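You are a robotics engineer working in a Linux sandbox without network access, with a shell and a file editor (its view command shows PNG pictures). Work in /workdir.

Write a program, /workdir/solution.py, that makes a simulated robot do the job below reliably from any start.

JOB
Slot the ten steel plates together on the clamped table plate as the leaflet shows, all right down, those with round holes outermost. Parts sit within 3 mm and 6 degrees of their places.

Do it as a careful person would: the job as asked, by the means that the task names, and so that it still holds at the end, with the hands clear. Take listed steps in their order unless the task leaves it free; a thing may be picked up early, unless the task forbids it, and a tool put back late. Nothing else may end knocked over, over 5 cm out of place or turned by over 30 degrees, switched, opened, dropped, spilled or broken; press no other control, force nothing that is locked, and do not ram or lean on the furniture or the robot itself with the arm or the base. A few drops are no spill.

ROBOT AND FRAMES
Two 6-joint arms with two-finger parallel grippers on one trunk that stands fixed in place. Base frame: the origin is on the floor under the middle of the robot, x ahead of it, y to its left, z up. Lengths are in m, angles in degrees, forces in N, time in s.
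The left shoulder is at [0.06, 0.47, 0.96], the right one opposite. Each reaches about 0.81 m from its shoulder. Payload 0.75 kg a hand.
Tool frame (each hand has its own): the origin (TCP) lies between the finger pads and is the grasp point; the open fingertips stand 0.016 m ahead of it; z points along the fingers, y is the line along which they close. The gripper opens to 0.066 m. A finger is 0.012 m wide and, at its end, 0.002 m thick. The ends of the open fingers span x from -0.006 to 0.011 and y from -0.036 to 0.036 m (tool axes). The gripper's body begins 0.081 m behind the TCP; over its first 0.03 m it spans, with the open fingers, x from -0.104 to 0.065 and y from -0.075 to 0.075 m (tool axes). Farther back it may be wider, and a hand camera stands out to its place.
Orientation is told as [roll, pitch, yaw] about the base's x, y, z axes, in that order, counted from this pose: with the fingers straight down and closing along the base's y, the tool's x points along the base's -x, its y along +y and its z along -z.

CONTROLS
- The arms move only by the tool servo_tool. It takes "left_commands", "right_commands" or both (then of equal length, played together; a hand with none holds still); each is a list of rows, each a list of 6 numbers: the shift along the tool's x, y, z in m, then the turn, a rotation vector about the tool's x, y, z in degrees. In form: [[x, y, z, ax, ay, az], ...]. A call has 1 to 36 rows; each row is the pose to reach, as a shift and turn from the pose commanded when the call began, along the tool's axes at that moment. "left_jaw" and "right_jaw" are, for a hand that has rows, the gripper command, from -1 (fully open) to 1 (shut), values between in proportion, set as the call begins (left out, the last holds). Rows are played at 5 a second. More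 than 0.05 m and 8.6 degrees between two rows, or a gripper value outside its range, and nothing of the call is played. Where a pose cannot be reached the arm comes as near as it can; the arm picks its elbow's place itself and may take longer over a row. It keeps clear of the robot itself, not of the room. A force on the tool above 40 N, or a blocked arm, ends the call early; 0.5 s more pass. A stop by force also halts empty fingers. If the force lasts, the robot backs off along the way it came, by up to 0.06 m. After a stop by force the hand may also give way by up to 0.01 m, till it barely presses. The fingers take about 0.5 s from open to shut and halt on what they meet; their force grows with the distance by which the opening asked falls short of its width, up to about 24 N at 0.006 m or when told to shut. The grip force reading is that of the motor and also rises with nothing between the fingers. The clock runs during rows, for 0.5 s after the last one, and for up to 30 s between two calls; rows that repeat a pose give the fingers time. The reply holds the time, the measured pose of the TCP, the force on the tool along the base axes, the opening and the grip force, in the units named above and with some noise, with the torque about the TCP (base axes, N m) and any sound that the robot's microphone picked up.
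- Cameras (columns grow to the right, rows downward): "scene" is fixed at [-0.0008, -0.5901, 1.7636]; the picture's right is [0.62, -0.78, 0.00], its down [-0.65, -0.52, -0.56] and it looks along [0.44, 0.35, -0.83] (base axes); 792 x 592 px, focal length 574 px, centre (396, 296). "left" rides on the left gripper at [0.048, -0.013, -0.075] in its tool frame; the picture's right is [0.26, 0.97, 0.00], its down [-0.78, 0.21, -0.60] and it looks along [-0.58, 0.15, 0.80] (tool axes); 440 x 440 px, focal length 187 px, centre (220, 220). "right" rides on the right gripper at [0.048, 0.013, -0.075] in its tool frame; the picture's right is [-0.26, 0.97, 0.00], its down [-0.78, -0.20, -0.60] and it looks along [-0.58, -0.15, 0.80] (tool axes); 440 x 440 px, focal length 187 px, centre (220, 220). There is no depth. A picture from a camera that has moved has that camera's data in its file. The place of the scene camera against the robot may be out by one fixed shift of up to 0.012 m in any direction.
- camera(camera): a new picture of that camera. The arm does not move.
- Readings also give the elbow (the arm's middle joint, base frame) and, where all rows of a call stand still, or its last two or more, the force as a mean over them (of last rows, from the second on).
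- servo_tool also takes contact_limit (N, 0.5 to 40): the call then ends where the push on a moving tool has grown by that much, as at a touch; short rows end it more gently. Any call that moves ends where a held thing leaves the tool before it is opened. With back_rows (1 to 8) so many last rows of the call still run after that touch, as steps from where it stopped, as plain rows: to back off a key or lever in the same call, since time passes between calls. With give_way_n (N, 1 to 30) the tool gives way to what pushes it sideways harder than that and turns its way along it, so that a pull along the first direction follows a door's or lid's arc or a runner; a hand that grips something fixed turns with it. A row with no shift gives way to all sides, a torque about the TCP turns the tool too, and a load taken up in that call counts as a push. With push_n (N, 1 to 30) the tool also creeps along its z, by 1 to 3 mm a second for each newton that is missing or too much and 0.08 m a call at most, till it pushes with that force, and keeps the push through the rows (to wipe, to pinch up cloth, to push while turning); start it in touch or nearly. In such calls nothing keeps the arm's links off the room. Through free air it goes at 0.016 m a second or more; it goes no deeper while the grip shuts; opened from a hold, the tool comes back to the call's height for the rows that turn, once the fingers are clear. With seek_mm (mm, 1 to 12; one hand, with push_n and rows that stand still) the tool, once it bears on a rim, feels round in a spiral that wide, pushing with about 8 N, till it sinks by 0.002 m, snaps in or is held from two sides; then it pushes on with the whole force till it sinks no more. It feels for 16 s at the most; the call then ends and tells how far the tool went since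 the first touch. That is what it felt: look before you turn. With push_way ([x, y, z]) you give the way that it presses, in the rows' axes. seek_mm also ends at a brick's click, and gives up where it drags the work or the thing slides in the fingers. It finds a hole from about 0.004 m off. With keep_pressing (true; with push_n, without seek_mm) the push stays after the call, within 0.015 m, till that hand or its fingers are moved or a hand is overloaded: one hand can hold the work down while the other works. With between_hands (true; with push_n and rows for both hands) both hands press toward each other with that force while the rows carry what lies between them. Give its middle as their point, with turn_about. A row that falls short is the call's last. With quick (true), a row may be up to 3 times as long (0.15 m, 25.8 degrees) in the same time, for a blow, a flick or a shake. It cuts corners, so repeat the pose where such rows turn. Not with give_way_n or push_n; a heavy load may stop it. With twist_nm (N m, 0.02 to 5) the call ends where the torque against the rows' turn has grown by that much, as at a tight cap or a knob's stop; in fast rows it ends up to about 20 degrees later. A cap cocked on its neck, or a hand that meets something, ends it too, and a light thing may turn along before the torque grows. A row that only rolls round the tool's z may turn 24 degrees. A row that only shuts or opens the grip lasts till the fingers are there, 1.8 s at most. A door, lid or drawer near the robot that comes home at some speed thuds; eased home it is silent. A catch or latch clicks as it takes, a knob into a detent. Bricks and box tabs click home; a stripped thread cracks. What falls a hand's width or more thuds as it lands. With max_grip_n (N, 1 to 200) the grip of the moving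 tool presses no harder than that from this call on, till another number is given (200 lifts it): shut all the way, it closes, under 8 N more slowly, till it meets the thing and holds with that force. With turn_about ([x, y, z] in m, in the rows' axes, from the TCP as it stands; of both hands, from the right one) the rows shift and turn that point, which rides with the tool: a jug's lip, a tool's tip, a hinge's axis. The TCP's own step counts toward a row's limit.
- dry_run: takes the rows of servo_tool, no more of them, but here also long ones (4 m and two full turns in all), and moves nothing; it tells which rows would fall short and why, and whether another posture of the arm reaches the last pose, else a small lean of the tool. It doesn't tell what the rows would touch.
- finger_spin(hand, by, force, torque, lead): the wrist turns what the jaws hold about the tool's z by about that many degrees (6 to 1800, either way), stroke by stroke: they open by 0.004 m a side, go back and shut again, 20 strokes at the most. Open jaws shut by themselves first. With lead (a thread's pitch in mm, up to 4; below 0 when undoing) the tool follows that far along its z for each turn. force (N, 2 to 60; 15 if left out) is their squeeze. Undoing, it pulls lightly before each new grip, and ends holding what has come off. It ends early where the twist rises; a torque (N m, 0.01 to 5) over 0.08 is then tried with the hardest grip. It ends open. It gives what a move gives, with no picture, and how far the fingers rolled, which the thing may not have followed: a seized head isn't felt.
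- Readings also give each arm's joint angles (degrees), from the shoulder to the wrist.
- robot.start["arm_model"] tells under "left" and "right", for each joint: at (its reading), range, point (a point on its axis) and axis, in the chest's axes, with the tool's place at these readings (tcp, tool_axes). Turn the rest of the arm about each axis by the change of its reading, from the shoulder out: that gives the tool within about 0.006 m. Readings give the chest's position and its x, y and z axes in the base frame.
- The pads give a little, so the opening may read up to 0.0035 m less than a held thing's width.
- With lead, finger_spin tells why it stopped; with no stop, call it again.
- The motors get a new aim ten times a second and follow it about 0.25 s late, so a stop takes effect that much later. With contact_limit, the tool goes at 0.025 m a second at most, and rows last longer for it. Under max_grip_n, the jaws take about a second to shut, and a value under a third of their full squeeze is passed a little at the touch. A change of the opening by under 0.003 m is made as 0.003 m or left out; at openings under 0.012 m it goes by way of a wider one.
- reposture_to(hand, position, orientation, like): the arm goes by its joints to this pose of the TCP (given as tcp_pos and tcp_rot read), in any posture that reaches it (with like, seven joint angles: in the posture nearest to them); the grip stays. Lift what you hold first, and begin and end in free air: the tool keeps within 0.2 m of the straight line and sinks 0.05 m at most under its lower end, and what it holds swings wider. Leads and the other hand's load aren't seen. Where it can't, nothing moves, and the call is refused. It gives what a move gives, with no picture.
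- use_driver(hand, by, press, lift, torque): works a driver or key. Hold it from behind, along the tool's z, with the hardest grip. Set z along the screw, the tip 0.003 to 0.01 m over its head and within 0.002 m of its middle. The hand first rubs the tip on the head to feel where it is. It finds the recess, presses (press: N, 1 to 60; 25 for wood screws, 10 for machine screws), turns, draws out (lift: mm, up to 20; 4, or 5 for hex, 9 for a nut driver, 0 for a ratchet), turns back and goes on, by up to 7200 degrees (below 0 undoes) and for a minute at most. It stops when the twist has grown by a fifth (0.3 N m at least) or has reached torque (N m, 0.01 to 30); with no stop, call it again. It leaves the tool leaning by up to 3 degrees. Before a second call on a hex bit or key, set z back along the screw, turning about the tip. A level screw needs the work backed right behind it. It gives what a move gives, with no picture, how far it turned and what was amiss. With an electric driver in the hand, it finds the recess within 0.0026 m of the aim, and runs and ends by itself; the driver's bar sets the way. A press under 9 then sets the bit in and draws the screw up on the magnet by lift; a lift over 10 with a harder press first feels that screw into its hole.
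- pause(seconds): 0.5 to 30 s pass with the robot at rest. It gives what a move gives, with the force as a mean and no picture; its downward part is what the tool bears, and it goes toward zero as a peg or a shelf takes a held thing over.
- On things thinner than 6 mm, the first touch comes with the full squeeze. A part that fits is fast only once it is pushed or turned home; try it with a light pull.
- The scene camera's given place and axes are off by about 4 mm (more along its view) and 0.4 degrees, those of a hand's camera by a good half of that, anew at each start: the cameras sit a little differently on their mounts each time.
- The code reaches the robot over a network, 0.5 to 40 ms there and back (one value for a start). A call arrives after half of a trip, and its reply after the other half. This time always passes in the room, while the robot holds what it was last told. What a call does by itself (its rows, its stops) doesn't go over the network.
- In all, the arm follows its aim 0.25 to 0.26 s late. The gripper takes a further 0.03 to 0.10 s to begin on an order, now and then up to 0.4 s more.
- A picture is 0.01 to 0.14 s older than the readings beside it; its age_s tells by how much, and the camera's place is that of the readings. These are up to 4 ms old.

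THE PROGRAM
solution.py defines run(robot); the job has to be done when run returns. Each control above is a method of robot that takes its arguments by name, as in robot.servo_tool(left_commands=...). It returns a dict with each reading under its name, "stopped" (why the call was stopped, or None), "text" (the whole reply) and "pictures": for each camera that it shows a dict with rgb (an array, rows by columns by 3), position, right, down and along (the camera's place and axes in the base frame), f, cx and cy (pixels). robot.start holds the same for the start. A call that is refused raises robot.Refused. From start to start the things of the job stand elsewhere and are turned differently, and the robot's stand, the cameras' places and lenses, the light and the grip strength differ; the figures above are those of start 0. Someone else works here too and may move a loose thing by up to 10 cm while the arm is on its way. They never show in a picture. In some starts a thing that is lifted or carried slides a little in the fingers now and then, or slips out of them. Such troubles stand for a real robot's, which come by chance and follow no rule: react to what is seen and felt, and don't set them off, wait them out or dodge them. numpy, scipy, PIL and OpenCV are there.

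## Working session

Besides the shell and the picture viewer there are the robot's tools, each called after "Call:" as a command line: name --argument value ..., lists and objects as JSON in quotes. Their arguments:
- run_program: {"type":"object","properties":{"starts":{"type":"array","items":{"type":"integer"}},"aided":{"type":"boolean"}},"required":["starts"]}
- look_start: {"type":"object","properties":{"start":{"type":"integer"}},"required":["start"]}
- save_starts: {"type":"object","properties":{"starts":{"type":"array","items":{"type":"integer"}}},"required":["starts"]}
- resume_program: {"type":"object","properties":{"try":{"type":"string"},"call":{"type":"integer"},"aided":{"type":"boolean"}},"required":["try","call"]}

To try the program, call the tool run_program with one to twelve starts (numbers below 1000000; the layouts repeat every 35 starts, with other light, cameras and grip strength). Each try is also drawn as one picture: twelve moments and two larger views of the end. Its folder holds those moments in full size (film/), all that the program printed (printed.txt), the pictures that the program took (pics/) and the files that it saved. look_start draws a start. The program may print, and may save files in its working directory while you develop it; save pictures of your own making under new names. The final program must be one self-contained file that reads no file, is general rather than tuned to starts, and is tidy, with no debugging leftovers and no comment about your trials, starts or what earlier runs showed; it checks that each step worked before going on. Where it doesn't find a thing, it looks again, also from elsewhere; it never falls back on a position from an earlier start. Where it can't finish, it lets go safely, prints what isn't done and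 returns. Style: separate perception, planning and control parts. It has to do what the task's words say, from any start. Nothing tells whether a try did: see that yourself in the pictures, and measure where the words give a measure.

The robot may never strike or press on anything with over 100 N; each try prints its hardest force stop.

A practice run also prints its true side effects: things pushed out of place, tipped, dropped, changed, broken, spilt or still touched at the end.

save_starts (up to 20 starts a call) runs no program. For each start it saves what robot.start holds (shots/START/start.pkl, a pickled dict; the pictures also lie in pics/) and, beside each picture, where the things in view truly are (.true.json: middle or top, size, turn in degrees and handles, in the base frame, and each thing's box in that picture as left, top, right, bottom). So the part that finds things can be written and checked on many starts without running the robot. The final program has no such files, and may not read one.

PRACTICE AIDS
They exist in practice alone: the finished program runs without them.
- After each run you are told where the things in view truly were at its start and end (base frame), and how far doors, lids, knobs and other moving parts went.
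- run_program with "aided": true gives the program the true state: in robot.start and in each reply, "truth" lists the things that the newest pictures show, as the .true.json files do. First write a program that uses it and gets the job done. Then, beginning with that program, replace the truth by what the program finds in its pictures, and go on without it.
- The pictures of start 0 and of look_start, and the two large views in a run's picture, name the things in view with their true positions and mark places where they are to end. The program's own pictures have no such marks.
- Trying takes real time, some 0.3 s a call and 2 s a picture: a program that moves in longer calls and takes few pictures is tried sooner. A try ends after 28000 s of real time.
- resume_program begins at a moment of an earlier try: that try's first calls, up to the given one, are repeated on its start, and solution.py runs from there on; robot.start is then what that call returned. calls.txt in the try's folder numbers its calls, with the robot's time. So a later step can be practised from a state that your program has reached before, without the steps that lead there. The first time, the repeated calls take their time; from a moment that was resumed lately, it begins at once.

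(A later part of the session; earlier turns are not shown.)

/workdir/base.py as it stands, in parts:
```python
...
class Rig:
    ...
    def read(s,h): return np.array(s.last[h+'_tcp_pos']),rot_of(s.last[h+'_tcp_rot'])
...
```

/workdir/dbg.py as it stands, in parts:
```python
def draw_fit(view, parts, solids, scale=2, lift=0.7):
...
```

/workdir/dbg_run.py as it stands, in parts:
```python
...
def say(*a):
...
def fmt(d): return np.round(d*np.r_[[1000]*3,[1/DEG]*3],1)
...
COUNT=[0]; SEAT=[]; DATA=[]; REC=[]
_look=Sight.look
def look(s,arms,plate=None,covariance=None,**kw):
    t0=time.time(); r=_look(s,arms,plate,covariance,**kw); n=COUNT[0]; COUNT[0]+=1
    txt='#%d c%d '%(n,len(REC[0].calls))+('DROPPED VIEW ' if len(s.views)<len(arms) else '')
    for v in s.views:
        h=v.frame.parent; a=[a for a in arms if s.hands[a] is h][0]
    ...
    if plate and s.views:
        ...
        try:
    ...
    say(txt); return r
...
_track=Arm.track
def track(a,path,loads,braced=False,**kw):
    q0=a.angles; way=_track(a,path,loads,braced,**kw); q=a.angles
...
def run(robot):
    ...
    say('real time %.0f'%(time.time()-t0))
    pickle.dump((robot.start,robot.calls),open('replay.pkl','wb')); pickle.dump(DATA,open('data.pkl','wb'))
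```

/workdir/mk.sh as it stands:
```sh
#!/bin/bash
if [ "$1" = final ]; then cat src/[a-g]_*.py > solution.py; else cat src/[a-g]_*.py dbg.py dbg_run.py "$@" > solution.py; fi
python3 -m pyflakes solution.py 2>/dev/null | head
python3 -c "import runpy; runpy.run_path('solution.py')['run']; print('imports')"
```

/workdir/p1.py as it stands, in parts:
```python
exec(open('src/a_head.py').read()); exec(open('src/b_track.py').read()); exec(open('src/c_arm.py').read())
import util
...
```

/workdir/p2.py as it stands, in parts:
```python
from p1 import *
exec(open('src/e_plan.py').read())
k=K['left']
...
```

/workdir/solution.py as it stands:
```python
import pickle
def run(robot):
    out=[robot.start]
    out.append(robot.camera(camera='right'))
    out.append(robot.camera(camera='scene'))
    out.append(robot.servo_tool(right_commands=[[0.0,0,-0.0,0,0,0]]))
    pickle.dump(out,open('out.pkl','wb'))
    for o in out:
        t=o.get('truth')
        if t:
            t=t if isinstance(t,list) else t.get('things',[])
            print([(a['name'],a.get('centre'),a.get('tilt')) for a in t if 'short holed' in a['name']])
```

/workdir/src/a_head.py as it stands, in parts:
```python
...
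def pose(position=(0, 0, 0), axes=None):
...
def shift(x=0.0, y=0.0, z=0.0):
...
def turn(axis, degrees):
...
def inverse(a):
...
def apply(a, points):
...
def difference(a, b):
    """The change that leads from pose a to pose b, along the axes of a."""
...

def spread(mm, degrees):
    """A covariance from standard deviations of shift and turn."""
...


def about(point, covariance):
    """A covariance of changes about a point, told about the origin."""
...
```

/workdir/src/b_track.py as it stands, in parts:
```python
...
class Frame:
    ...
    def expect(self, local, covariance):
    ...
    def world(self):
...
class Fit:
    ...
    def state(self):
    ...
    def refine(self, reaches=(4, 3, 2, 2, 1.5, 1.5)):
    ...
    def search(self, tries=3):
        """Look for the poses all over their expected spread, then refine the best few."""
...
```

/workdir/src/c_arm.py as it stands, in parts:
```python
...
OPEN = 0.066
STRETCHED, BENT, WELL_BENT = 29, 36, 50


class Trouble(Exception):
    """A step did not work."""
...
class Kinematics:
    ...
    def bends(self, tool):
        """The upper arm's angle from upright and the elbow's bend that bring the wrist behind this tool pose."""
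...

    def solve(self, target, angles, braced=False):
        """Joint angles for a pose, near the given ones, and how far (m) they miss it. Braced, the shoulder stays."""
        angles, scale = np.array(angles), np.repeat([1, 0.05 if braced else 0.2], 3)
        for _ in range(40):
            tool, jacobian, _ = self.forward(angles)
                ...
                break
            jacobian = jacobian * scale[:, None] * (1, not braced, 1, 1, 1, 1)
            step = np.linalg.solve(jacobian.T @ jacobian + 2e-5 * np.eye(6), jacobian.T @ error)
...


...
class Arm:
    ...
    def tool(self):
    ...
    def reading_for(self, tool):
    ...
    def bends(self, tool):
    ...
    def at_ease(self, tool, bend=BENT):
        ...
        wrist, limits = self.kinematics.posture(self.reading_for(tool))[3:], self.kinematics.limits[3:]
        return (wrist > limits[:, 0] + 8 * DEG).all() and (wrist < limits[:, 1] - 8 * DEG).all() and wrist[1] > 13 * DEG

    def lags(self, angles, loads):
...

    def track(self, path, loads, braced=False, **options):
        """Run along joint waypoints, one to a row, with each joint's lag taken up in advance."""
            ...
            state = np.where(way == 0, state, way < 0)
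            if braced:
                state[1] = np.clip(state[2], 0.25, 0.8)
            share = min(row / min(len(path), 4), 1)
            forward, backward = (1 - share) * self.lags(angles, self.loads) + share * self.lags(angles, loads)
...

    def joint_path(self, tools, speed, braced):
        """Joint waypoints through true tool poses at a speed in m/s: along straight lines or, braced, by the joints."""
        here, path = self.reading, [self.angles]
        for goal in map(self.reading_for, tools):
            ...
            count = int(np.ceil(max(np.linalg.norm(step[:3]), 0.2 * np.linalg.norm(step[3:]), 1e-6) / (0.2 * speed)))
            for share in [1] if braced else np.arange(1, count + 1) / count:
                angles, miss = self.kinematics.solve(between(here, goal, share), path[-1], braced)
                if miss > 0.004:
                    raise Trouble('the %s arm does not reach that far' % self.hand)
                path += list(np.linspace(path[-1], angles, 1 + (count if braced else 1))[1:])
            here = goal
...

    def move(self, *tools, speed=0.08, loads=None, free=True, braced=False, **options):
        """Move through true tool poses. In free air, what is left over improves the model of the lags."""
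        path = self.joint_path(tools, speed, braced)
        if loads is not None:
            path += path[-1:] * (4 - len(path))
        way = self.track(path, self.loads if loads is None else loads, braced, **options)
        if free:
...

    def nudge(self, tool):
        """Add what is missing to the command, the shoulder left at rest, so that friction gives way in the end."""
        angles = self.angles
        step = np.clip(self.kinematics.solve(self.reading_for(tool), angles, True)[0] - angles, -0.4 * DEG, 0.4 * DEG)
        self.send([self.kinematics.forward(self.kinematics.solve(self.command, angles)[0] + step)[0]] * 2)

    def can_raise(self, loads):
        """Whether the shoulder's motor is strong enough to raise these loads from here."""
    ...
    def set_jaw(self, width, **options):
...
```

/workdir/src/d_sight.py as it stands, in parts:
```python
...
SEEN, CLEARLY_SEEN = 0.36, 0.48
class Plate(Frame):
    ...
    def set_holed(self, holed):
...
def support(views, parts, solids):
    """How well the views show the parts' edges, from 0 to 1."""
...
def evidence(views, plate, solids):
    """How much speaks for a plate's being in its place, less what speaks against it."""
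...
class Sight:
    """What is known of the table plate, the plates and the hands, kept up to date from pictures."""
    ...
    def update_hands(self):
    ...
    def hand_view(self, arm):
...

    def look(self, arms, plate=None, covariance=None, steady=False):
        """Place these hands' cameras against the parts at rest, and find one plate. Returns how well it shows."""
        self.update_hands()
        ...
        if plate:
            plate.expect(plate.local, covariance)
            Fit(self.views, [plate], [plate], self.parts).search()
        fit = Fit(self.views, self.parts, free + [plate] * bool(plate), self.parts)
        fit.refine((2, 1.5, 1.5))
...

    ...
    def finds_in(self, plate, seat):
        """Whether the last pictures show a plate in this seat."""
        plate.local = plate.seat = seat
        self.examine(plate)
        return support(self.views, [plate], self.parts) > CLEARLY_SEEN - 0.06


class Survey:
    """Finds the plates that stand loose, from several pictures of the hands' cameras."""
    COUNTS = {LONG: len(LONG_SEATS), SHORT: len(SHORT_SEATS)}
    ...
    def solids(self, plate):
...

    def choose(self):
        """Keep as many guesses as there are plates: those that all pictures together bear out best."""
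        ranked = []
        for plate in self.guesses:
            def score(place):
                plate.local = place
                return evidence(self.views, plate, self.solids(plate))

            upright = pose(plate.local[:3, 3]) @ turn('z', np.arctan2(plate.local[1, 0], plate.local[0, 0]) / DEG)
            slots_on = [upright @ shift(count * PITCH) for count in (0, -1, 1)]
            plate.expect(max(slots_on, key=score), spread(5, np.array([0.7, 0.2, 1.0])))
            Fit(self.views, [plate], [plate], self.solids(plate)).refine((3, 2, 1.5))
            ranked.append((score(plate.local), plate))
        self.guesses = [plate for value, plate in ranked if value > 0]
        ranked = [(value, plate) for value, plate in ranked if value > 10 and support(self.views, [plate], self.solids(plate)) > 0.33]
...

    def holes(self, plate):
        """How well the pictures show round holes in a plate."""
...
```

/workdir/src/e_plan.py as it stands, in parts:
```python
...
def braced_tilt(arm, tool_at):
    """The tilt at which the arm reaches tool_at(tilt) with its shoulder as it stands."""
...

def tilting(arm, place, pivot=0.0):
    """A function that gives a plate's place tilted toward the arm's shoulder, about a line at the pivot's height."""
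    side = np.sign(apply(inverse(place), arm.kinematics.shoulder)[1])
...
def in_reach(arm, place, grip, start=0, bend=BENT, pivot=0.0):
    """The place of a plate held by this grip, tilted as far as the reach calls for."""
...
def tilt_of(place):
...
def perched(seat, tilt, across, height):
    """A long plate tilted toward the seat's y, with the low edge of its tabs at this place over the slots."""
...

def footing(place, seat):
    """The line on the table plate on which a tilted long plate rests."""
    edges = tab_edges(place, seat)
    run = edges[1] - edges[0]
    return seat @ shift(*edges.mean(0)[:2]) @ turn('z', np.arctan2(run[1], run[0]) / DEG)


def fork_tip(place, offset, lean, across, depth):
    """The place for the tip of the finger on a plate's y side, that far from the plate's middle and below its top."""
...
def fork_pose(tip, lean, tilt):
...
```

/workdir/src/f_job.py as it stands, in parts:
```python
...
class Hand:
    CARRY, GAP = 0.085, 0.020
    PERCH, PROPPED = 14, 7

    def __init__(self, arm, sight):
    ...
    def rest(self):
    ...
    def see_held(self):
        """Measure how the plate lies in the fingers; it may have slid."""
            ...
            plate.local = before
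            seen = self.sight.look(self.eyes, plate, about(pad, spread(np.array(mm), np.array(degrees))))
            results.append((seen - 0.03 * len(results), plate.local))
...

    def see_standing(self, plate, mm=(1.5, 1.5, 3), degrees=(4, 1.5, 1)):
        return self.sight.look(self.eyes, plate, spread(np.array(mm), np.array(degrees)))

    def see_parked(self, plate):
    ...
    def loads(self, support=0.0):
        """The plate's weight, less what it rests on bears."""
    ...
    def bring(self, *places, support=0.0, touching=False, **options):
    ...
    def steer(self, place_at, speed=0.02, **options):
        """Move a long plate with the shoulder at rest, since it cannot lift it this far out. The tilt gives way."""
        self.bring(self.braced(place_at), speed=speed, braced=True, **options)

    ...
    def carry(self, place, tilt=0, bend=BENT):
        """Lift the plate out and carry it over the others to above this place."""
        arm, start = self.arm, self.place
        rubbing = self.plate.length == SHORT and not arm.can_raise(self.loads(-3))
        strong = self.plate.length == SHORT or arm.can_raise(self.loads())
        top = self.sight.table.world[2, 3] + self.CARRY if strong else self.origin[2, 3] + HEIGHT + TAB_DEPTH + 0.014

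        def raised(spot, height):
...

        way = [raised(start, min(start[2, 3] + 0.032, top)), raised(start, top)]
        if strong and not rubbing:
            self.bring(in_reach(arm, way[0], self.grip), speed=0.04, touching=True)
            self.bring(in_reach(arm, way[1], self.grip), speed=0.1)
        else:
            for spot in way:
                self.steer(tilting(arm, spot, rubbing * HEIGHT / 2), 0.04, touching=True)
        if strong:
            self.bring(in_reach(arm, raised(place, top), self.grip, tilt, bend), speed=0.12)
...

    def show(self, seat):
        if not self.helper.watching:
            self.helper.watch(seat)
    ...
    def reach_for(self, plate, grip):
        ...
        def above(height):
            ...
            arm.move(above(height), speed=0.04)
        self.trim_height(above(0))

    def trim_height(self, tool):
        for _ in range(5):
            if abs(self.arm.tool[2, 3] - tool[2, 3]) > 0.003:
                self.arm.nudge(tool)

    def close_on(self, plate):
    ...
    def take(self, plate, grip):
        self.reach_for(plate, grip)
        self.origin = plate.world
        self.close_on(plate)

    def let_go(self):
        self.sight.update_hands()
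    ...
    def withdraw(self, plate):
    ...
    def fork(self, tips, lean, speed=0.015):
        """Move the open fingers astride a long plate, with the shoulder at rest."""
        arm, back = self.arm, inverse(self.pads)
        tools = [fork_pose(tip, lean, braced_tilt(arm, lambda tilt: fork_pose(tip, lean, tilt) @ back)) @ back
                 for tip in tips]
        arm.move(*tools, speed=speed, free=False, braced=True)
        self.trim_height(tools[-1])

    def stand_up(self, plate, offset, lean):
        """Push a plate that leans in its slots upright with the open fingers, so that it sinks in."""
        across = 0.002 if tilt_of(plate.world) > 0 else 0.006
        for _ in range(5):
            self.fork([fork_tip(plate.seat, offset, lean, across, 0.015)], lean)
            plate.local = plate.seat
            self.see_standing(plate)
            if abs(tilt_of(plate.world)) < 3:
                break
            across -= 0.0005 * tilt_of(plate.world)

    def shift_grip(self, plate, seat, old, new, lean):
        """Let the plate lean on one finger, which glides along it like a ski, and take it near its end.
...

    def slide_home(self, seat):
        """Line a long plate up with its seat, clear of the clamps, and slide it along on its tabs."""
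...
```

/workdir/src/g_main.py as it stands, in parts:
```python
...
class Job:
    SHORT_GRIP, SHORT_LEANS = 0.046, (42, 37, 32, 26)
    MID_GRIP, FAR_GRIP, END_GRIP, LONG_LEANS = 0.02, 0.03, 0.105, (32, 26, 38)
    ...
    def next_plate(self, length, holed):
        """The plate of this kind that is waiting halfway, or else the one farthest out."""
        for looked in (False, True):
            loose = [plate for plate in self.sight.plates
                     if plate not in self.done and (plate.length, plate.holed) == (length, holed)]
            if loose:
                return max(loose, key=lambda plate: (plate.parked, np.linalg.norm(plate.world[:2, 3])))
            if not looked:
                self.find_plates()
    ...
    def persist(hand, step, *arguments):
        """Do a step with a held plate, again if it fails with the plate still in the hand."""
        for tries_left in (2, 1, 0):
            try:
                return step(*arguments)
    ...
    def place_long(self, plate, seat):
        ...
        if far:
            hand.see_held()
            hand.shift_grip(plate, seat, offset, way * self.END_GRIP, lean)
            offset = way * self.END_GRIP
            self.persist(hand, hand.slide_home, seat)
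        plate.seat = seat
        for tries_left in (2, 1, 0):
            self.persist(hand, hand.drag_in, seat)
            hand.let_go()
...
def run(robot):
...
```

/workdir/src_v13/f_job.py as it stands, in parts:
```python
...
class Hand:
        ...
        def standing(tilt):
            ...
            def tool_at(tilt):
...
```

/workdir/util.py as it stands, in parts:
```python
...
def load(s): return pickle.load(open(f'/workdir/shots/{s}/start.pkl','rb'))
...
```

```bash
cd /workdir && cat > ed1.py <<'E'
def sub(path, *pairs):
    s = open(path).read()
    for a, b in pairs:
        assert s.count(a) == 1, (path, s.count(a), a)
        s = s.replace(a, b)
    open(path, 'w').write(s)

sub('src/c_arm.py',
("STRETCHED, BENT, WELL_BENT = 29, 36, 50\n", "STRETCHED, BENT, WELL_BENT = 29, 36, 50\nSHOULDER, ELBOW = 1, 2\n"),
('''    def solve(self, target, angles, braced=False):
        """Joint angles for a pose, near the given ones, and how far (m) they miss it. Braced, the shoulder stays."""
        angles, scale = np.array(angles), np.repeat([1, 0.05 if braced else 0.2], 3)
''','''    def solve(self, target, angles, resting=()):
        """Joint angles for a pose, near the given ones, and how far (m) they miss it. Resting joints stay."""
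        angles, scale = np.array(angles), np.repeat([1, 0.05 if resting else 0.2], 3)
'''),
("* (1, not braced, 1, 1, 1, 1)", "* [joint not in resting for joint in range(6)]"),
('''        return (wrist > limits[:, 0] + 8 * DEG).all() and (wrist < limits[:, 1] - 8 * DEG).all() and wrist[1] > 13 * DEG
''','''        room = np.minimum(wrist - limits[:, 0], limits[:, 1] - wrist)
        return (room > np.radians([8, 8, 3])).all() and wrist[1] > 13 * DEG
'''),
("def track(self, path, loads, braced=False, **options):", "def track(self, path, loads, resting, **options):"),
('''            if braced:
                state[1] = np.clip(state[2], 0.25, 0.8)
''','''            state[list(resting)] = np.clip(state[ELBOW], 0.25, 0.8)
'''),
('''    def joint_path(self, tools, speed, braced):
        """Joint waypoints through true tool poses at a speed in m/s: along straight lines or, braced, by the joints."""
''','''    def joint_path(self, tools, speed, resting):
        """Joint waypoints through true tool poses at a speed in m/s, along straight lines unless joints rest."""
'''),
("[1] if braced else", "[1] if resting else"),
("path[-1], braced)", "path[-1], resting)"),
("(count if braced else 1)", "(count if resting else 1)"),
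("free=True, braced=False, **options", "free=True, resting=(), **options"),
("self.joint_path(tools, speed, braced)", "self.joint_path(tools, speed, resting)"),
("else loads, braced, **options)", "else loads, resting, **options)"),
('''        step = np.clip(self.kinematics.solve(self.reading_for(tool), angles, True)[0] - angles, -0.4 * DEG, 0.4 * DEG)
''','''        goal = self.kinematics.solve(self.reading_for(tool), angles, [SHOULDER])[0]
        step = np.clip(goal - angles, -0.4 * DEG, 0.4 * DEG)
'''))

sub('src/d_sight.py',
('''    def look(self, arms, plate=None, covariance=None, steady=False):
''','''    def locate(self, plate, covariance, guesses=None):
        """Fit a plate to the last pictures, starting from each guess. A later guess has to do clearly better."""
        found = []
        for guess in guesses or [plate.local]:
            plate.expect(guess, covariance)
            Fit(self.views, [plate], [plate], self.parts).search()
            found.append((evidence(self.views, plate, self.parts) - 2 * bool(found), guess, plate.local))
        _, plate.expected, plate.local = max(found, key=lambda entry: entry[0])

    def glance(self, arm, plate, covariance, guesses=None):
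        """Find a held plate from its own hand's camera alone."""
        self.update_hands()
        self.views = [self.hand_view(arm)]
        self.locate(plate, covariance, guesses)

    def look(self, arms, plate=None, covariance=None, guesses=None, steady=False):
'''),
('''            plate.expect(plate.local, covariance)
            Fit(self.views, [plate], [plate], self.parts).search()
        fit =''','''            self.locate(plate, covariance, guesses)
        fit ='''),
('''        return support(self.views, [plate], self.parts) > CLEARLY_SEEN - 0.06
''','''        usual = support(self.views, [self.table] + self.slotted, self.parts)
        return support(self.views, [plate], self.parts) > max(0.8 * usual, SEEN)
'''),
('''            def score(place):
                plate.local = place
                return evidence(self.views, plate, self.solids(plate))

            upright = pose(plate.local[:3, 3]) @ turn('z', np.arctan2(plate.local[1, 0], plate.local[0, 0]) / DEG)
            slots_on = [upright @ shift(count * PITCH) for count in (0, -1, 1)]
            plate.expect(max(slots_on, key=score), spread(5, np.array([0.7, 0.2, 1.0])))
            Fit(self.views, [plate], [plate], self.solids(plate)).refine((3, 2, 1.5))
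            ranked.append((score(plate.local), plate))
''','''            ranked.append((self.refit(plate), plate))
'''),
('''        ranked = []
        for plate in self.guesses:
            ranked.append((self.refit(plate), plate))
''','''        ranked = [(self.refit(plate), plate) for plate in self.guesses]
'''),
('''    def choose(self):
''','''    def refit(self, plate):
        """Fit a guess to all pictures; it may be off by a slot, or lean. Returns the evidence for it."""
        def score(place):
            plate.local = place
            return evidence(self.views, plate, self.solids(plate))

        def fitted(place, degrees):
            plate.expect(place, about((0, 0, HEIGHT), spread(5, np.array(degrees))))
            Fit(self.views, [plate], [plate], self.solids(plate)).refine((3, 2, 1.5))
            return plate.local

        yaw = np.arctan2(plate.local[1, 0], plate.local[0, 0]) / DEG
        upright = pose(apply(plate.local, (0, 0, HEIGHT))) @ turn('z', yaw) @ shift(z=-HEIGHT)
        best = fitted(max((upright @ shift(count * PITCH) for count in (0, -1, 1)), key=score), (0.7, 0.2, 1))
        if score(best) > 0 and support(self.views, [plate], self.solids(plate)) < 0.55:
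            leans = [best @ shift(z=HEIGHT) @ turn('x', lean) @ shift(z=-HEIGHT) for lean in (-9, -5, 5, 9)]
            leaning = fitted(max(leans, key=score), (3, 2, 2))
            if score(leaning) > 1.2 * score(best) + 10:
                best = leaning
        return score(best)

    def choose(self):
'''))

sub('src/e_plan.py',
('''def tilting(arm, place, pivot=0.0):
''','''def wrist_pose(arm, tool_at, lean):
    """The pose tool_at(lean, tilt), near this lean, that the arm reaches with its shoulder and elbow as they stand."""
    angles = np.array([lean, braced_tilt(arm, lambda tilt: tool_at(lean, tilt))])
    for _ in range(4):
        here, *beside = [arm.bends(tool_at(*(angles + step))) for step in ((0, 0), (0.5, 0), (0, 0.5))]
        slopes = (np.array(beside) - here).T / 0.5
        angles += np.clip(np.linalg.lstsq(slopes, arm.angles[[SHOULDER, ELBOW]] - here, rcond=None)[0], -3, 3)
    return tool_at(*angles)


def tilting(arm, place, pivot=0.0):
'''))

sub('src/f_job.py',
("    PERCH, PROPPED = 14, 7\n", "    PERCH, MOST_SLIDE = 14, 0.009\n"),
('''    def see_standing(self, plate, mm=(1.5, 1.5, 3), degrees=(4, 1.5, 1)):
        return self.sight.look(self.eyes, plate, spread(np.array(mm), np.array(degrees)))
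''','''    def slide_since(self, before):
        """How far the plate has slid down in the fingers from this place in them, as their own camera shows it."""
        plate, pad = self.plate, apply(inverse(before), PAD)
        guesses = [before @ pose(pad) @ turn('y', -np.sign(pad[0]) * droop) @ pose(-pad) @ shift(z=-slide)
                   for slide, droop in ((0, 0), (0.012, 6), (0.012, 28))]
        self.sight.glance(self.arm, plate, about(pad, spread((2, 0.2, 3), (0.4, 3, 0.4))), guesses)
        slide, plate.local = apply(self.grip, PAD)[2] - pad[2], before
        return slide

    def see_standing(self, plate, mm, degrees, guesses=None):
        return self.sight.look(self.eyes, plate, spread(mm, degrees), guesses)

    def see_leaning(self, plate, upright):
        """Find a long plate that stands in this place or leans from it."""
        foot = shift(0, THICK / 2, -TAB_DEPTH)
        guesses = [upright @ foot @ turn('x', -tilt) @ inverse(foot) for tilt in (0, 7, 14, -8)]
        if self.see_standing(plate, (1.5, 1.5, 2.5), (2.5, 1.5, 1), guesses) < SEEN:
            raise Trouble('a long plate got away from the fingers')
'''),
("speed=speed, braced=True, **options)", "speed=speed, resting=[SHOULDER], **options)"),
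('''        arm, start = self.arm, self.place
        rubbing = self.plate.length == SHORT and not arm.can_raise(self.loads(-3))
        strong = self.plate.length == SHORT or arm.can_raise(self.loads())
        top = self.sight.table.world[2, 3] + self.CARRY if strong else self.origin[2, 3] + HEIGHT + TAB_DEPTH + 0.014
''','''        arm, start, table = self.arm, self.place, self.sight.table.world
        in_grid = self.plate.length == SHORT and abs(difference(table, start)[1]) < TABLE_SIZE[1] / 2
        rubbing = in_grid and not arm.can_raise(self.loads(-3))
        strong = self.plate.length == SHORT or arm.can_raise(self.loads())
        top = table[2, 3] + self.CARRY if strong else self.origin[2, 3] + HEIGHT + TAB_DEPTH + 0.014
'''),
('''        way = [raised(start, min(start[2, 3] + 0.032, top)), raised(start, top)]
        if strong and not rubbing:
            self.bring(in_reach(arm, way[0], self.grip), speed=0.04, touching=True)
            self.bring(in_reach(arm, way[1], self.grip), speed=0.1)
        else:
            for spot in way:
                self.steer(tilting(arm, spot, rubbing * HEIGHT / 2), 0.04, touching=True)
''','''        for height, speed in ((min(start[2, 3] + 0.032, top), 0.04), (top, 0.1)):
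            if strong and not rubbing:
                self.bring(in_reach(arm, raised(start, height), self.grip), speed=speed, touching=height < top)
            else:
                self.steer(tilting(arm, raised(start, height), rubbing * HEIGHT / 2), 0.04, touching=True)
            if np.linalg.norm(difference(self.origin, start)[:3]) < 0.012:
                self.check_grip(start)
'''),
('''    def show(self, seat):
''','''    def check_grip(self, start):
        """A plate that has slid to the fingertips is not carried off: it is lowered to where it stood and let go."""
        plate, slide = self.plate, self.slide_since(self.plate.local)
        if slide > self.MOST_SLIDE:
            self.bring(shift(z=0.6 * slide) @ start, speed=0.03, support=plate.shape.weight)
            self.let_go()
            plate.local = self.origin
            self.withdraw(plate)
            raise Trouble('a plate slid in the %s hand' % self.arm.hand)

    def show(self, seat):
'''),
('''        self.origin = plate.world
        self.close_on(plate)
''','''        self.origin = plate.world
        self.close_on(plate)
        self.sight.glance(self.arm, plate, about(apply(self.grip, PAD), spread((0.3, 1.5, 0.3), (0.5, 0.2, 0.5))))
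'''),
('''        """Move the open fingers astride a long plate, with the shoulder at rest."""
        arm, back = self.arm, inverse(self.pads)
        tools = [fork_pose(tip, lean, braced_tilt(arm, lambda tilt: fork_pose(tip, lean, tilt) @ back)) @ back
                 for tip in tips]
        arm.move(*tools, speed=speed, free=False, braced=True)
        self.trim_height(tools[-1])
''','''        """Move the open fingers astride a long plate. Shoulder and elbow rest, as they are too coarse for this."""
        tools = [wrist_pose(self.arm, lambda *angles: fork_pose(tip, *angles) @ inverse(self.pads), lean) for tip in tips]
        self.arm.move(*tools, speed=speed, free=False, resting=[SHOULDER, ELBOW])
'''),
('''    def stand_up(self, plate, offset, lean):
        """Push a plate that leans in its slots upright with the open fingers, so that it sinks in."""
        across = 0.002 if tilt_of(plate.world) > 0 else 0.006
        for _ in range(5):
            self.fork([fork_tip(plate.seat, offset, lean, across, 0.015)], lean)
            plate.local = plate.seat
            self.see_standing(plate)
            if abs(tilt_of(plate.world)) < 3:
                break
            across -= 0.0005 * tilt_of(plate.world)
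''','''    def stand_up(self, plate, offset, lean, loose=False):
        """Push a leaning plate upright with the open fingers: it sinks into its slots or, if loose, stands free."""
        across = 0.002 + 0.001 * loose if tilt_of(plate.world) > 0 else 0.006
        for _ in range(5):
            upright = standing(plate.world, plate.seat) if loose else plate.seat
            self.fork([fork_tip(upright, offset, lean, across, 0.015)], lean)
            self.see_leaning(plate, upright)
            if abs(tilt_of(plate.world)) < 2.7:
                break
            across -= 0.0005 * tilt_of(plate.world)
'''),
)
s=open('src/f_job.py').read()
a=s.index('    def shift_grip('); b=s.index('    def slide_home(')
s=s[:a]+'''    def shift_grip(self, old, new, lean):
        """Stand a long plate free on its tabs, pass the open fingers along it and take it again near its end."""
        plate = self.plate
        self.let_go()
        self.stand_up(plate, old, lean, loose=True)
        self.arm.set_jaw(self.GAP)
        upright = standing(plate.world, plate.seat)
        way = np.linspace((old, 0.005, 0.015), (new, 0.008, 0.021), 5)
        self.fork([fork_tip(upright, offset, lean, across, depth) for offset, across, depth in way], lean, 0.03)
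        self.see_leaning(plate, upright)
        self.close_on(plate)

'''+s[b:]
s=s.replace('''        self.trim_height(above(0))

    def trim_height(self, tool):
        for _ in range(5):
            if abs(self.arm.tool[2, 3] - tool[2, 3]) > 0.003:
                self.arm.nudge(tool)
''','''        for _ in range(5):
            if abs(arm.tool[2, 3] - above(0)[2, 3]) > 0.003:
                arm.nudge(above(0))
''')
s=s.replace("spread(np.array(mm), np.array(degrees))","spread(mm, degrees)")
open('src/f_job.py','w').write(s)

sub('src/e_plan.py',
('''def footing(place, seat):
    """The line on the table plate on which a tilted long plate rests."""
''','''def standing(place, seat):
    """Where a long plate that rests tilted on the table plate comes to stand when it is pushed upright."""
'''),
('''    return seat @ shift(*edges.mean(0)[:2]) @ turn('z', np.arctan2(run[1], run[0]) / DEG)
''','''    return perched(seat @ shift(*edges.mean(0)[:2]) @ turn('z', np.arctan2(run[1], run[0]) / DEG), 0, 0, 0)
'''))

sub('src/g_main.py',
("(42, 37, 32, 26)", "(42, 37, 32, 26, 22)"),
('''        """The plate of this kind that is waiting halfway, or else the one farthest out."""
''','''        """The plate of this kind that is waiting halfway, or else the one farthest out.

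        The plain plates go in first, so when a holed one is due, all that are left have holes.
        """
'''),
('''                     if plate not in self.done and (plate.length, plate.holed) == (length, holed)]
            if loose:
                return max(loose, key=lambda plate: (plate.parked, np.linalg.norm(plate.world[:2, 3])))
''','''                     if plate not in self.done and plate.length == length and (holed or not plate.holed)]
            if loose:
                plate = max(loose, key=lambda plate: (plate.parked, plate.holed, np.linalg.norm(plate.world[:2, 3])))
                plate.set_holed(holed)
                return plate
'''),
('''        for tries_left in (2, 1, 0):
            plate = self.next_plate''','''        for tries_left in (3, 2, 1, 0):
            plate = self.next_plate'''),
('''        if far:
            hand.see_held()
            hand.shift_grip(plate, seat, offset, way * self.END_GRIP, lean)
            offset = way * self.END_GRIP
            self.persist(hand, hand.slide_home, seat)
        plate.seat = seat
''','''        plate.seat = seat
        if far:
            hand.see_held()
            hand.shift_grip(offset, way * self.END_GRIP, lean)
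            offset = way * self.END_GRIP
            self.persist(hand, hand.slide_home, seat)
'''))
import re
for f in ('src/d_sight.py',):
    s=open(f).read()
    s=re.sub(r'spread\(([^()]*)np\.array\(\[([^\]]*)\]\)', r'spread(\1(\2)', s)
    s=s.replace("spread((15, 15, 25), np.array([tilt, tilt, 2.5]))","spread((15, 15, 25), (tilt, tilt, 2.5))").replace("spread((7, 3, 3), np.array([0.7, 0.3, 1.0]))","spread((7, 3, 3), (0.7, 0.3, 1.0))").replace("spread(5, np.array(degrees))","spread(5, degrees)")
    open(f,'w').write(s)
sub('dbg.py',
("def look(s,arms,plate=None,covariance=None,**kw):\n    t0=time.time(); r=_look(s,arms,plate,covariance,**kw)","def look(s,arms,plate=None,*a,**kw):\n    t0=time.time(); r=_look(s,arms,plate,*a,**kw)"),
("def track(a,path,loads,braced=False,**kw):","def track(a,path,loads,braced,**kw):"))
open('dbg.py','a').write('''_glance=Sight.glance
def glance(s,arm,plate,*a):
    b=plate.local; _glance(s,arm,plate,*a); n=COUNT[0]; COUNT[0]+=1; pad=pose(apply(inverse(b),PAD))
    say('#%d c%d GLANCE %s sup %.2f'%(n,len(REC[0].calls),fmt(difference(b@pad,plate.local@pad)),support(s.views,[plate],s.parts)))
    cv2.imwrite('f%03d_%s.jpg'%(n,arm.hand),draw_fit(s.views[0],[plate],s.parts)[...,::-1],[1,92])
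    GL.append(dict(call=len(REC[0].calls),hand=arm.hand,before=b,after=plate.local,length=plate.length,holed=plate.holed,camera=s.cameras[arm].local,n=len(a),picture=REC[0].calls[-1][2]['pictures'][arm.hand],width=arm.width))
Sight.glance=glance; GL=[]
''')
sub('dbg_run.py',
("pickle.dump((robot.start,robot.calls),open('replay.pkl','wb'));","pickle.dump(GL,open('glances.pkl','wb'))\n    for k in range(0,len(robot.calls),200): pickle.dump((robot.start,robot.calls[k:k+200]),open('replay%d.pkl'%(k//200),'wb'))\n   "))
E
python3 ed1.py && grep -n "spread(" src/*.py | cut -c1-170 && ./mk.sh && tail -5 dbg_run.py; find runs -name 'replay.pkl' | tr '\n' ' '
```

```text
runs/015_start12/replay.pkl runs/015_start11/replay.pkl runs/022_start4/replay.pkl runs/014_start3/replay.pkl runs/017_start10/replay.pkl runs/020_start11/replay.pkl runs/021_start14/replay.pkl runs/021_start19/replay.pkl runs/016_start10/replay.pkl runs/021_start68/replay.pkl runs/020_start10/replay.pkl runs/021_start16/replay.pkl runs/021_start67/replay.pkl runs/024_start4/replay.pkl runs/014_start8/replay.pkl runs/021_start25/replay.pkl runs/021_start26/replay.pkl runs/025_start15/replay.pkl runs/018_start10/replay.pkl runs/016_start11/replay.pkl runs/021_start1/replay.pkl runs/014_start4/replay.pkl runs/014_start7/replay.pkl runs/021_start28/replay.pkl runs/019_start10/replay.pkl runs/015_start10/replay.pkl runs/022_start11/replay.pkl runs/015_start4/replay.pkl runs/021_start0/replay.pkl runs/021_start31/replay.pkl runs/021_start8/replay.pkl Traceback (most recent call last):
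  File "/workdir/ed1.py", line 303, in <module>
    sub('dbg.py',
    ~~~^^^^^^^^^^
    ("def look(s,arms,plate=None,covariance=None,**kw):\n    t0=time.time(); r=_look(s,arms,plate,covariance,**kw)","def look(s,arms,plate=None,*a,**kw):\n    t0=time.time(); r=_look(s,arms,plate,*a,**kw)"),
    ^^^^^^^^^^^^^^^^^^^^^^^^^^^^^^^^^^^^^^^^^^^^^^^^^^^^^^^^^^^^^^^^^^^^^^^^^^^^^^^^^^^^^^^^^^^^^^^^^^^^^^^^^^^^^^^^^^^^^^^^^^^^^^^^^^^^^^^^^^^^^^^^^^^^^^^^^^^^^^^^^^^^^^^^^^^^^^^^^^^^^^^^^^^^^^^^^^^^^^^^^^^
    ("def track(a,path,loads,braced=False,**kw):","def track(a,path,loads,braced,**kw):"))
    ^^^^^^^^^^^^^^^^^^^^^^^^^^^^^^^^^^^^^^^^^^^^^^^^^^^^^^^^^^^^^^^^^^^^^^^^^^^^^^^^^^^^^^
  File "/workdir/ed1.py", line 4, in sub
    assert s.count(a) == 1, (path, s.count(a), a)
           ^^^^^^^^^^^^^^^
AssertionError: ('dbg.py', 0, 'def look(s,arms,plate=None,covariance=None,**kw):\n    t0=time.time(); r=_look(s,arms,plate,covariance,**kw)')
```

```bash
cd /workdir && python3 - <<'E'
s=open('ed1.py').read()
head=s[:s.index("sub('src/c_arm.py'")]
open('ed.py','w').write(head)
exec(head+s[s.index("sub('dbg.py'"):].replace("'dbg.py'","'dbg_run.py'"))
E
grep -n "spread(" src/*.py | cut -c1-170 && ./mk.sh && tail -16 dbg_run.py | cut -c1-200
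```

```text
src/a_head.py:49:def spread(mm, degrees):
src/c_arm.py:90:        return (np.kron(np.ones_like(gap), spread(11, 2.2)) + np.kron(np.exp(-gap ** 2 / 2), spread(3, 1.2))
src/c_arm.py:91:                + np.kron(np.exp(-gap / 0.4), spread(1.2, 0.4)))
src/c_arm.py:111:            known[6 * k:6 * k + 6, 6 * k:6 * k + 6] += self.noises[index] + spread(0.6, 0.25) * min(ages[index], 2)
src/d_sight.py:137:            hand.expect(tool, covariance + spread(1.5, 0.6))
src/d_sight.py:155:            table.expect(place, spread((15, 15, 25), (tilt, tilt, 2.5)))
src/d_sight.py:212:            arm.error.add(arm.reading, arm.load, free[k].local, own + spread(2 * doubt, 0.7 * doubt))
src/d_sight.py:259:                plate.expect(plate.local, spread((7, 3, 3), (0.7, 0.3, 1.0)))
src/d_sight.py:277:            plate.expect(place, about((0, 0, HEIGHT), spread(5, degrees)))
src/f_job.py:61:            seen = self.sight.look(self.eyes, plate, about(pad, spread(mm, degrees)))
src/f_job.py:75:        self.sight.glance(self.arm, plate, about(pad, spread((2, 0.2, 3), (0.4, 3, 0.4))), guesses)
src/f_job.py:80:        return self.sight.look(self.eyes, plate, spread(mm, degrees), guesses)
src/f_job.py:167:            if self.sight.look([arm], plate, spread(1.0, 0.5), steady=True) < SEEN:
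src/f_job.py:188:        self.sight.glance(self.arm, plate, about(apply(self.grip, PAD), spread((0.3, 1.5, 0.3), (0.5, 0.2, 0.5))))
imports
def run(robot):
    robot=Recorder(robot); REC.append(robot); t0=time.time()
    try: _run(robot)
    except Exception as e:
        import traceback; say(traceback.format_exc()); print(repr(e))
    say('real time %.0f'%(time.time()-t0))
    pickle.dump(GL,open('glances.pkl','wb'))
    for k in range(0,len(robot.calls),200): pickle.dump((robot.start,robot.calls[k:k+200]),open('replay%d.pkl'%(k//200),'wb'))
    pickle.dump(DATA,open('data.pkl','wb'))
_glance=Sight.glance
def glance(s,arm,plate,*a):
    b=plate.local; _glance(s,arm,plate,*a); n=COUNT[0]; COUNT[0]+=1; pad=pose(apply(inverse(b),PAD))
    say('#%d c%d GLANCE %s sup %.2f'%(n,len(REC[0].calls),fmt(difference(b@pad,plate.local@pad)),support(s.views,[plate],s.parts)))
    cv2.imwrite('f%03d_%s.jpg'%(n,arm.hand),draw_fit(s.views[0],[plate],s.parts)[...,::-1],[1,92])
    GL.append(dict(call=len(REC[0].calls),hand=arm.hand,before=b,after=plate.local,length=plate.length,holed=plate.holed,camera=s.cameras[arm].local,n=len(a),picture=REC[0].calls[-1][2]['pictures'][ar
Sight.glance=glance; GL=[]
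```

```bash
cd /workdir && cat > t15.py <<'E'
# replay a recorded run through the current program, for as long as the kinds of call agree (smoke test)
import sys,pickle,cv2,os,runpy,glob,numpy as np
d=os.path.abspath(sys.argv[1]); limit=int(sys.argv[2])
class R:
    class Refused(Exception): pass
    def __init__(s):
        s.calls=[]; s.k=0; s.pics={}
        for f in sorted(glob.glob(d+'/replay*.pkl')): s.start,c=pickle.load(open(f,'rb')); s.calls+=c
    def __getattr__(s,name):
        def f(**kw):
            if s.k>=min(limit,len(s.calls)): raise SystemExit('limit')
            if name=='camera' and s.calls[s.k][0]!='camera':
                if sys._getframe(3).f_code.co_name=='glance': return s.pics[kw['camera']]
                while s.calls[s.k][0]!='camera': s.k+=1
            n,k2,r=s.calls[s.k]
            if n=='camera' and name!='camera': return s.last
            if n=='camera' and k2!=kw: return s.pics[kw['camera']]
            s.k+=1; r=dict(r)
            if n=='camera': r['pictures']={k:dict(p,rgb=cv2.imdecode(p['rgb'],1)) for k,p in r['pictures'].items()}; s.pics[kw['camera']]=r
            else: s.last=r
            return r
        return f
os.makedirs('/tmp/sm',exist_ok=True); os.chdir('/tmp/sm'); runpy.run_path('/workdir/solution.py')['run'](R())
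E
OMP_NUM_THREADS=1 timeout 550 python3 t15.py runs/025_start15 150; grep -v "surprise" /tmp/sm/log.txt | cut -c1-180 | sed -n '1,40p'; echo ...; tail -22 /tmp/sm/log.txt | cut -c1-180
```

```text
> find_plates c5
SURVEY True table [-8.5  4.3 -9.4  0.   0.   0. ]
    0.27 True [553.4 310.5 748.6] yaw 90.0 holes 0.55 [0.52 0.59 0.55 0.52 0.   0.   0.   0.  ]
    0.27 False [501.4 310.4 748.2] yaw 90.1 holes 0.02 [0.43 0.5  0.45 0.4  0.   0.   0.   0.  ]
    0.27 True [605.8 310.5 748.8] yaw 90.2 holes 0.49 [0.5  0.53 0.52 0.52 0.27 0.   0.   0.  ]
    0.27 False [652.2 310.8 746.1] yaw 90.3 holes 0.08 [0.37 0.42 0.39 0.37 0.22 0.   0.   0.  ]
    0.17 True [ 579.7 -277.3  748.2] yaw -0.1 holes 0.55 [0.   0.   0.   0.   0.63 0.58 0.66 0.59]
    0.17 False [ 579.6 -323.2  748.7] yaw -0.1 holes 0.11 [0.   0.   0.   0.   0.47 0.55 0.55 0.51]
    0.17 True [ 579.5 -369.1  748.8] yaw 179.9 holes 0.52 [0.   0.   0.   0.   0.53 0.61 0.66 0.55]
    0.17 False [ 579.8 -185.2  748.4] yaw -0.0 holes 0.11 [0.32 0.   0.   0.   0.5  0.56 0.45 0.58]
    0.17 False [ 579.7 -231.4  748.2] yaw -0.1 holes 0.07 [0.   0.   0.   0.   0.44 0.59 0.47 0.54]
    0.17 False [ 579.6 -415.2  749.2] yaw -0.1 holes 0.10 [0.   0.   0.   0.   0.4  0.53 0.63 0.41]
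=== plate [0.64 0.32 0.74] to [0.6  0.01 0.74] call 23
> reach_for c23
   go l [ 3.6  0.2  0.8  0.  -1.2 -0. ] q [ 3. 62. 38. 32. 78. 86.] F [-22.1, 1.1, 0.9] w 0.0204
      plate moved [ 0.1 -0.7  0.2  0.7 -0.   0.1] sup [0.41] off [305.9 -47.9  -7.7   8.9  -0.1   0.4] tabs [[-45.3, -13.4], [-44.7, -13.3]]
   go l [ 1.9 -0.  -1.1 -0.1 -0.6  0.1] q [ 4. 64. 37. 32. 77. 85.] F [-12.3, 1.0, 3.1] w 0.0204
      plate moved [-0.1  0.   0.1  0.4 -0.1 -0.1] sup [0.39] off [305.8 -47.9  -7.6   9.3  -0.1   0.3] tabs [[-45.2, -13.4], [-44.7, -13.1]]
   go l [-0.6 -0.6 -1.4 -0.3 -0.2 -0. ] q [ 4. 66. 38. 33. 75. 84.] F [-13.4, 0.9, 2.0] w 0.0204
> close_on c29
PRINT Looking again, since the left hand did not get hold of the plate
> take_stock c31
> retreat c31
   go l [   2.4    0.2 -100.4   -0.1   -0.2   -0.2] q [ 4. 66. 36. 32. 76. 85.] F [-17.8, 0.7, 0.9] w 0.0037
> retreat c34
#10 c38 DROPPED VIEW 
> straighten c38
#11 c40 DROPPED VIEW 
> retreat c40
   go l [ -39.6 -150.5  -83.2   -0.6   -9.6   -0.1] q [ 35.  67.  32.  24.  52. 109.] F [7.3, -5.8, -1.2] w 0.0037
> retreat c43
> find_plates c43
SURVEY False table [-8.5  4.3 -9.4  0.   0.   0. ]
    0.17 False [593.1   0.2 766.4] yaw 90.0 holes 0.01 [0.56 0.56 0.56 0.56 0.25 0.26 0.26 0.26]
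SURVEY False table [-8.5  4.3 -9.4  0.   0.   0. ]
    0.17 False [593.2 -32.9 766.2] yaw 90.1 holes 0.05 [0.63 0.63 0.63 0.63 0.26 0.26 0.26 0.27 0.28 0.28 0.28 0.35 0.35 0.35]
#31 c91 DROPPED VIEW 
#32 c93 DROPPED VIEW 
#33 c95 DROPPED VIEW 
SURVEY False table [-8.5  4.3 -9.4  0.   0.   0. ]
...
#40 c111  r surprise [-0.2  0.2  0.2 -0.   0.  -0. ] sup 0.64
#41 c113  r surprise [ 0.  -0.1 -0.   0.  -0.   0. ] sup 0.64
SURVEY False table [-8.5  4.3 -9.4  0.   0.   0. ]
    0.27 False [604.4   5.5 754.2] yaw 90.1 holes 0.01 [0.48 0.48 0.48]
    0.17 False [ 579.2 -184.6  749.2] yaw 179.9 holes 0.06 [0.53 0.53 0.53]
    0.17 False [464.9  -0.7 728.7] yaw 90.1 holes 0.02 [0.4 0.4 0.4]
    0.17 False [ 579.7 -230.7  748.8] yaw -0.2 holes 0.04 [0.52 0.53 0.52]
#42 c116  l surprise [-0.6 -0.4  0.7 -0.2  1.1 -0. ] sup 0.48
#43 c118  l surprise [ 0.1 -0.1  0.1  0.   0.1 -0. ] sup 0.49
#44 c120  l surprise [-0. -0. -0.  0.  0.  0.] sup 0.53
#45 c124  r surprise [ 0.1  0.8 -0.2  0.1 -0.3  0.2] sup 0.51
#46 c126  r surprise [-0.   0.1 -0.1 -0.  -0.  -0. ] sup 0.57
#47 c128  r surprise [-0.   0.2 -0.  -0.  -0.  -0. ] sup 0.58
SURVEY False table [-8.5  4.3 -9.4  0.   0.   0. ]
    0.27 False [604.5   5.5 754.2] yaw 90.0 holes 0.04 [0.48 0.48 0.48 0.48 0.48 0.48 0.26 0.26 0.26]
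    0.17 False [ 579.1 -184.6  749.2] yaw 179.9 holes 0.07 [0.54 0.54 0.54 0.   0.   0.   0.53 0.53 0.53]
    0.17 False [477.9   2.  712.2] yaw 90.2 holes 0.01 [0.4  0.4  0.4  0.2  0.2  0.2  0.41 0.41 0.41]
    0.17 False [ 606.8 -215.4  762.5] yaw -0.0 holes 0.02 [0.44 0.44 0.44 0.   0.   0.   0.44 0.44 0.44]
#48 c131  l surprise [ -4.    0.9 -11.5   0.6  -1.1  -0.2] sup 0.51
#49 c133  l surprise [ 0.2  0.5 -0.7 -0.3 -0.2 -0.2] sup 0.53
#50 c135  l surprise [ 0.   0.2 -0.5 -0.2 -0.2 -0.1] sup 0.53
#51 c137  l surprise [-0.   0.2 -0.5 -0.2 -0.2 -0.1] sup 0.53
```

```bash
cd /workdir && grep -A11 SURVEY runs/025_start15/log.txt | head -12; grep -A16 "=== plate" runs/025_start15/log.txt | head -16 | cut -c1-200; python3 mont.py v/a.png 2 0.9 /tmp/sm/f008_left.jpg runs/025_start15/f008_left.jpg
```

```text
SURVEY True table [-8.5  4.3 -9.4  0.   0.   0. ]
    0.27 True [553.2 310.5 748.9] yaw 90.1 holes 0.53 [0.51 0.58 0.55 0.53 0.   0.   0.   0.  ]
    0.27 False [501.3 310.4 748.5] yaw 90.1 holes 0.02 [0.42 0.5  0.44 0.4  0.   0.   0.   0.  ]
    0.27 True [605.4 310.6 749. ] yaw 90.2 holes 0.47 [0.5  0.53 0.52 0.51 0.17 0.   0.   0.  ]
    0.27 False [658.1 310.8 747.7] yaw 90.3 holes 0.05 [0.29 0.36 0.37 0.35 0.45 0.   0.   0.  ]
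    0.17 True [ 579.7 -277.3  748.2] yaw -0.1 holes 0.55 [0.   0.   0.   0.   0.63 0.58 0.66 0.61]
    0.17 False [ 579.5 -323.2  748.8] yaw -0.1 holes 0.10 [0.   0.   0.   0.   0.47 0.54 0.55 0.51]
    0.17 True [ 579.4 -369.1  748.9] yaw 179.9 holes 0.53 [0.   0.   0.   0.   0.55 0.61 0.67 0.56]
    0.17 False [ 579.8 -185.2  748.4] yaw -0.0 holes 0.13 [0.32 0.   0.   0.   0.51 0.55 0.44 0.58]
    0.17 False [ 579.7 -231.4  748.2] yaw -0.1 holes 0.07 [0.   0.   0.   0.   0.44 0.59 0.47 0.54]
    0.17 False [ 579.6 -415.2  749.2] yaw 179.9 holes 0.09 [0.   0.   0.   0.   0.39 0.54 0.63 0.4 ]
=== plate [0.65 0.32 0.74] to [0.6  0.01 0.74] call 23
=== plate [0.65 0.32 0.74] to [0.6  0.01 0.74] call 23
> reach_for c23
   go l [-1.4  0.2 -1.   0.1 -0.1 -0. ] q [ 3. 62. 38. 32. 78. 86.] F [-22.1, 1.1, 0.9] w 0.0204
#8 c26  l surprise [ 1.8  1.8  4.1  0.  -0.9  0.6] sup 0.47
      plate moved [-0.8  1.4 -0.1  0.5  0.   0. ] sup [0.57] off [305.  -51.6  -6.4   0.1   0.    0.3] tabs [[-49.9, -12.4], [-49.4, -12.4]] ERR [-1.3  0.  -0.4] yaw 0.3 tilt 0.1/0
   go l [-0.4  1.4 -1.1  0.   0.2  0.1] q [ 4. 64. 37. 32. 77. 85.] F [-12.3, 1.0, 3.1] w 0.0204
#9 c28  l surprise [ 0.3 -0.6 -1.  -0.1  0.  -0.1] sup 0.45
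      plate moved [ 0.8  0.7  1.2  0.8  0.  -0.1] sup [0.57] off [305.8 -51.   -5.2   0.9   0.    0.2] tabs [[-49.0, -11.1], [-48.8, -11.2]] ERR [-1.7  0.8  0.8] yaw 0.2 tilt 0.9/0
   go l [-2.6 -0.8 -3.7 -0.1  0.4 -0. ] q [ 4. 66. 38. 33. 75. 84.] F [-13.4, 0.9, 2.0] w 0.0204
     nudge [-3.5  0.2 -5.4  0.2  0.7  0. ] F [-19.4, 0.9, 1.9]
     nudge [-1.2 -0.4 -1.3  0.2  0.5  0.2] F [-22.6, 1.4, 2.3]
> close_on c31
> carry c32
   go l [-2.3 -1.  -6.4  0.2  0.6  0.1] q [ 4. 66. 31. 31. 81. 88.] F [4.4, 0.5, -9.5] w 0.0037
   go l [-0.5  0.2 -5.  -0.1  0.5 -0.1] q [ 3. 67. 22. 31. 89. 93.] F [-3.2, -0.5, -9.7] w 0.0037
   go l [ 2.6 -2.  11.2 -0.3 -1.2  0.1] q [ 19.  67.  20.  29.  81. 106.] F [11.1, -2.9, -4.2] w 0.0037
```

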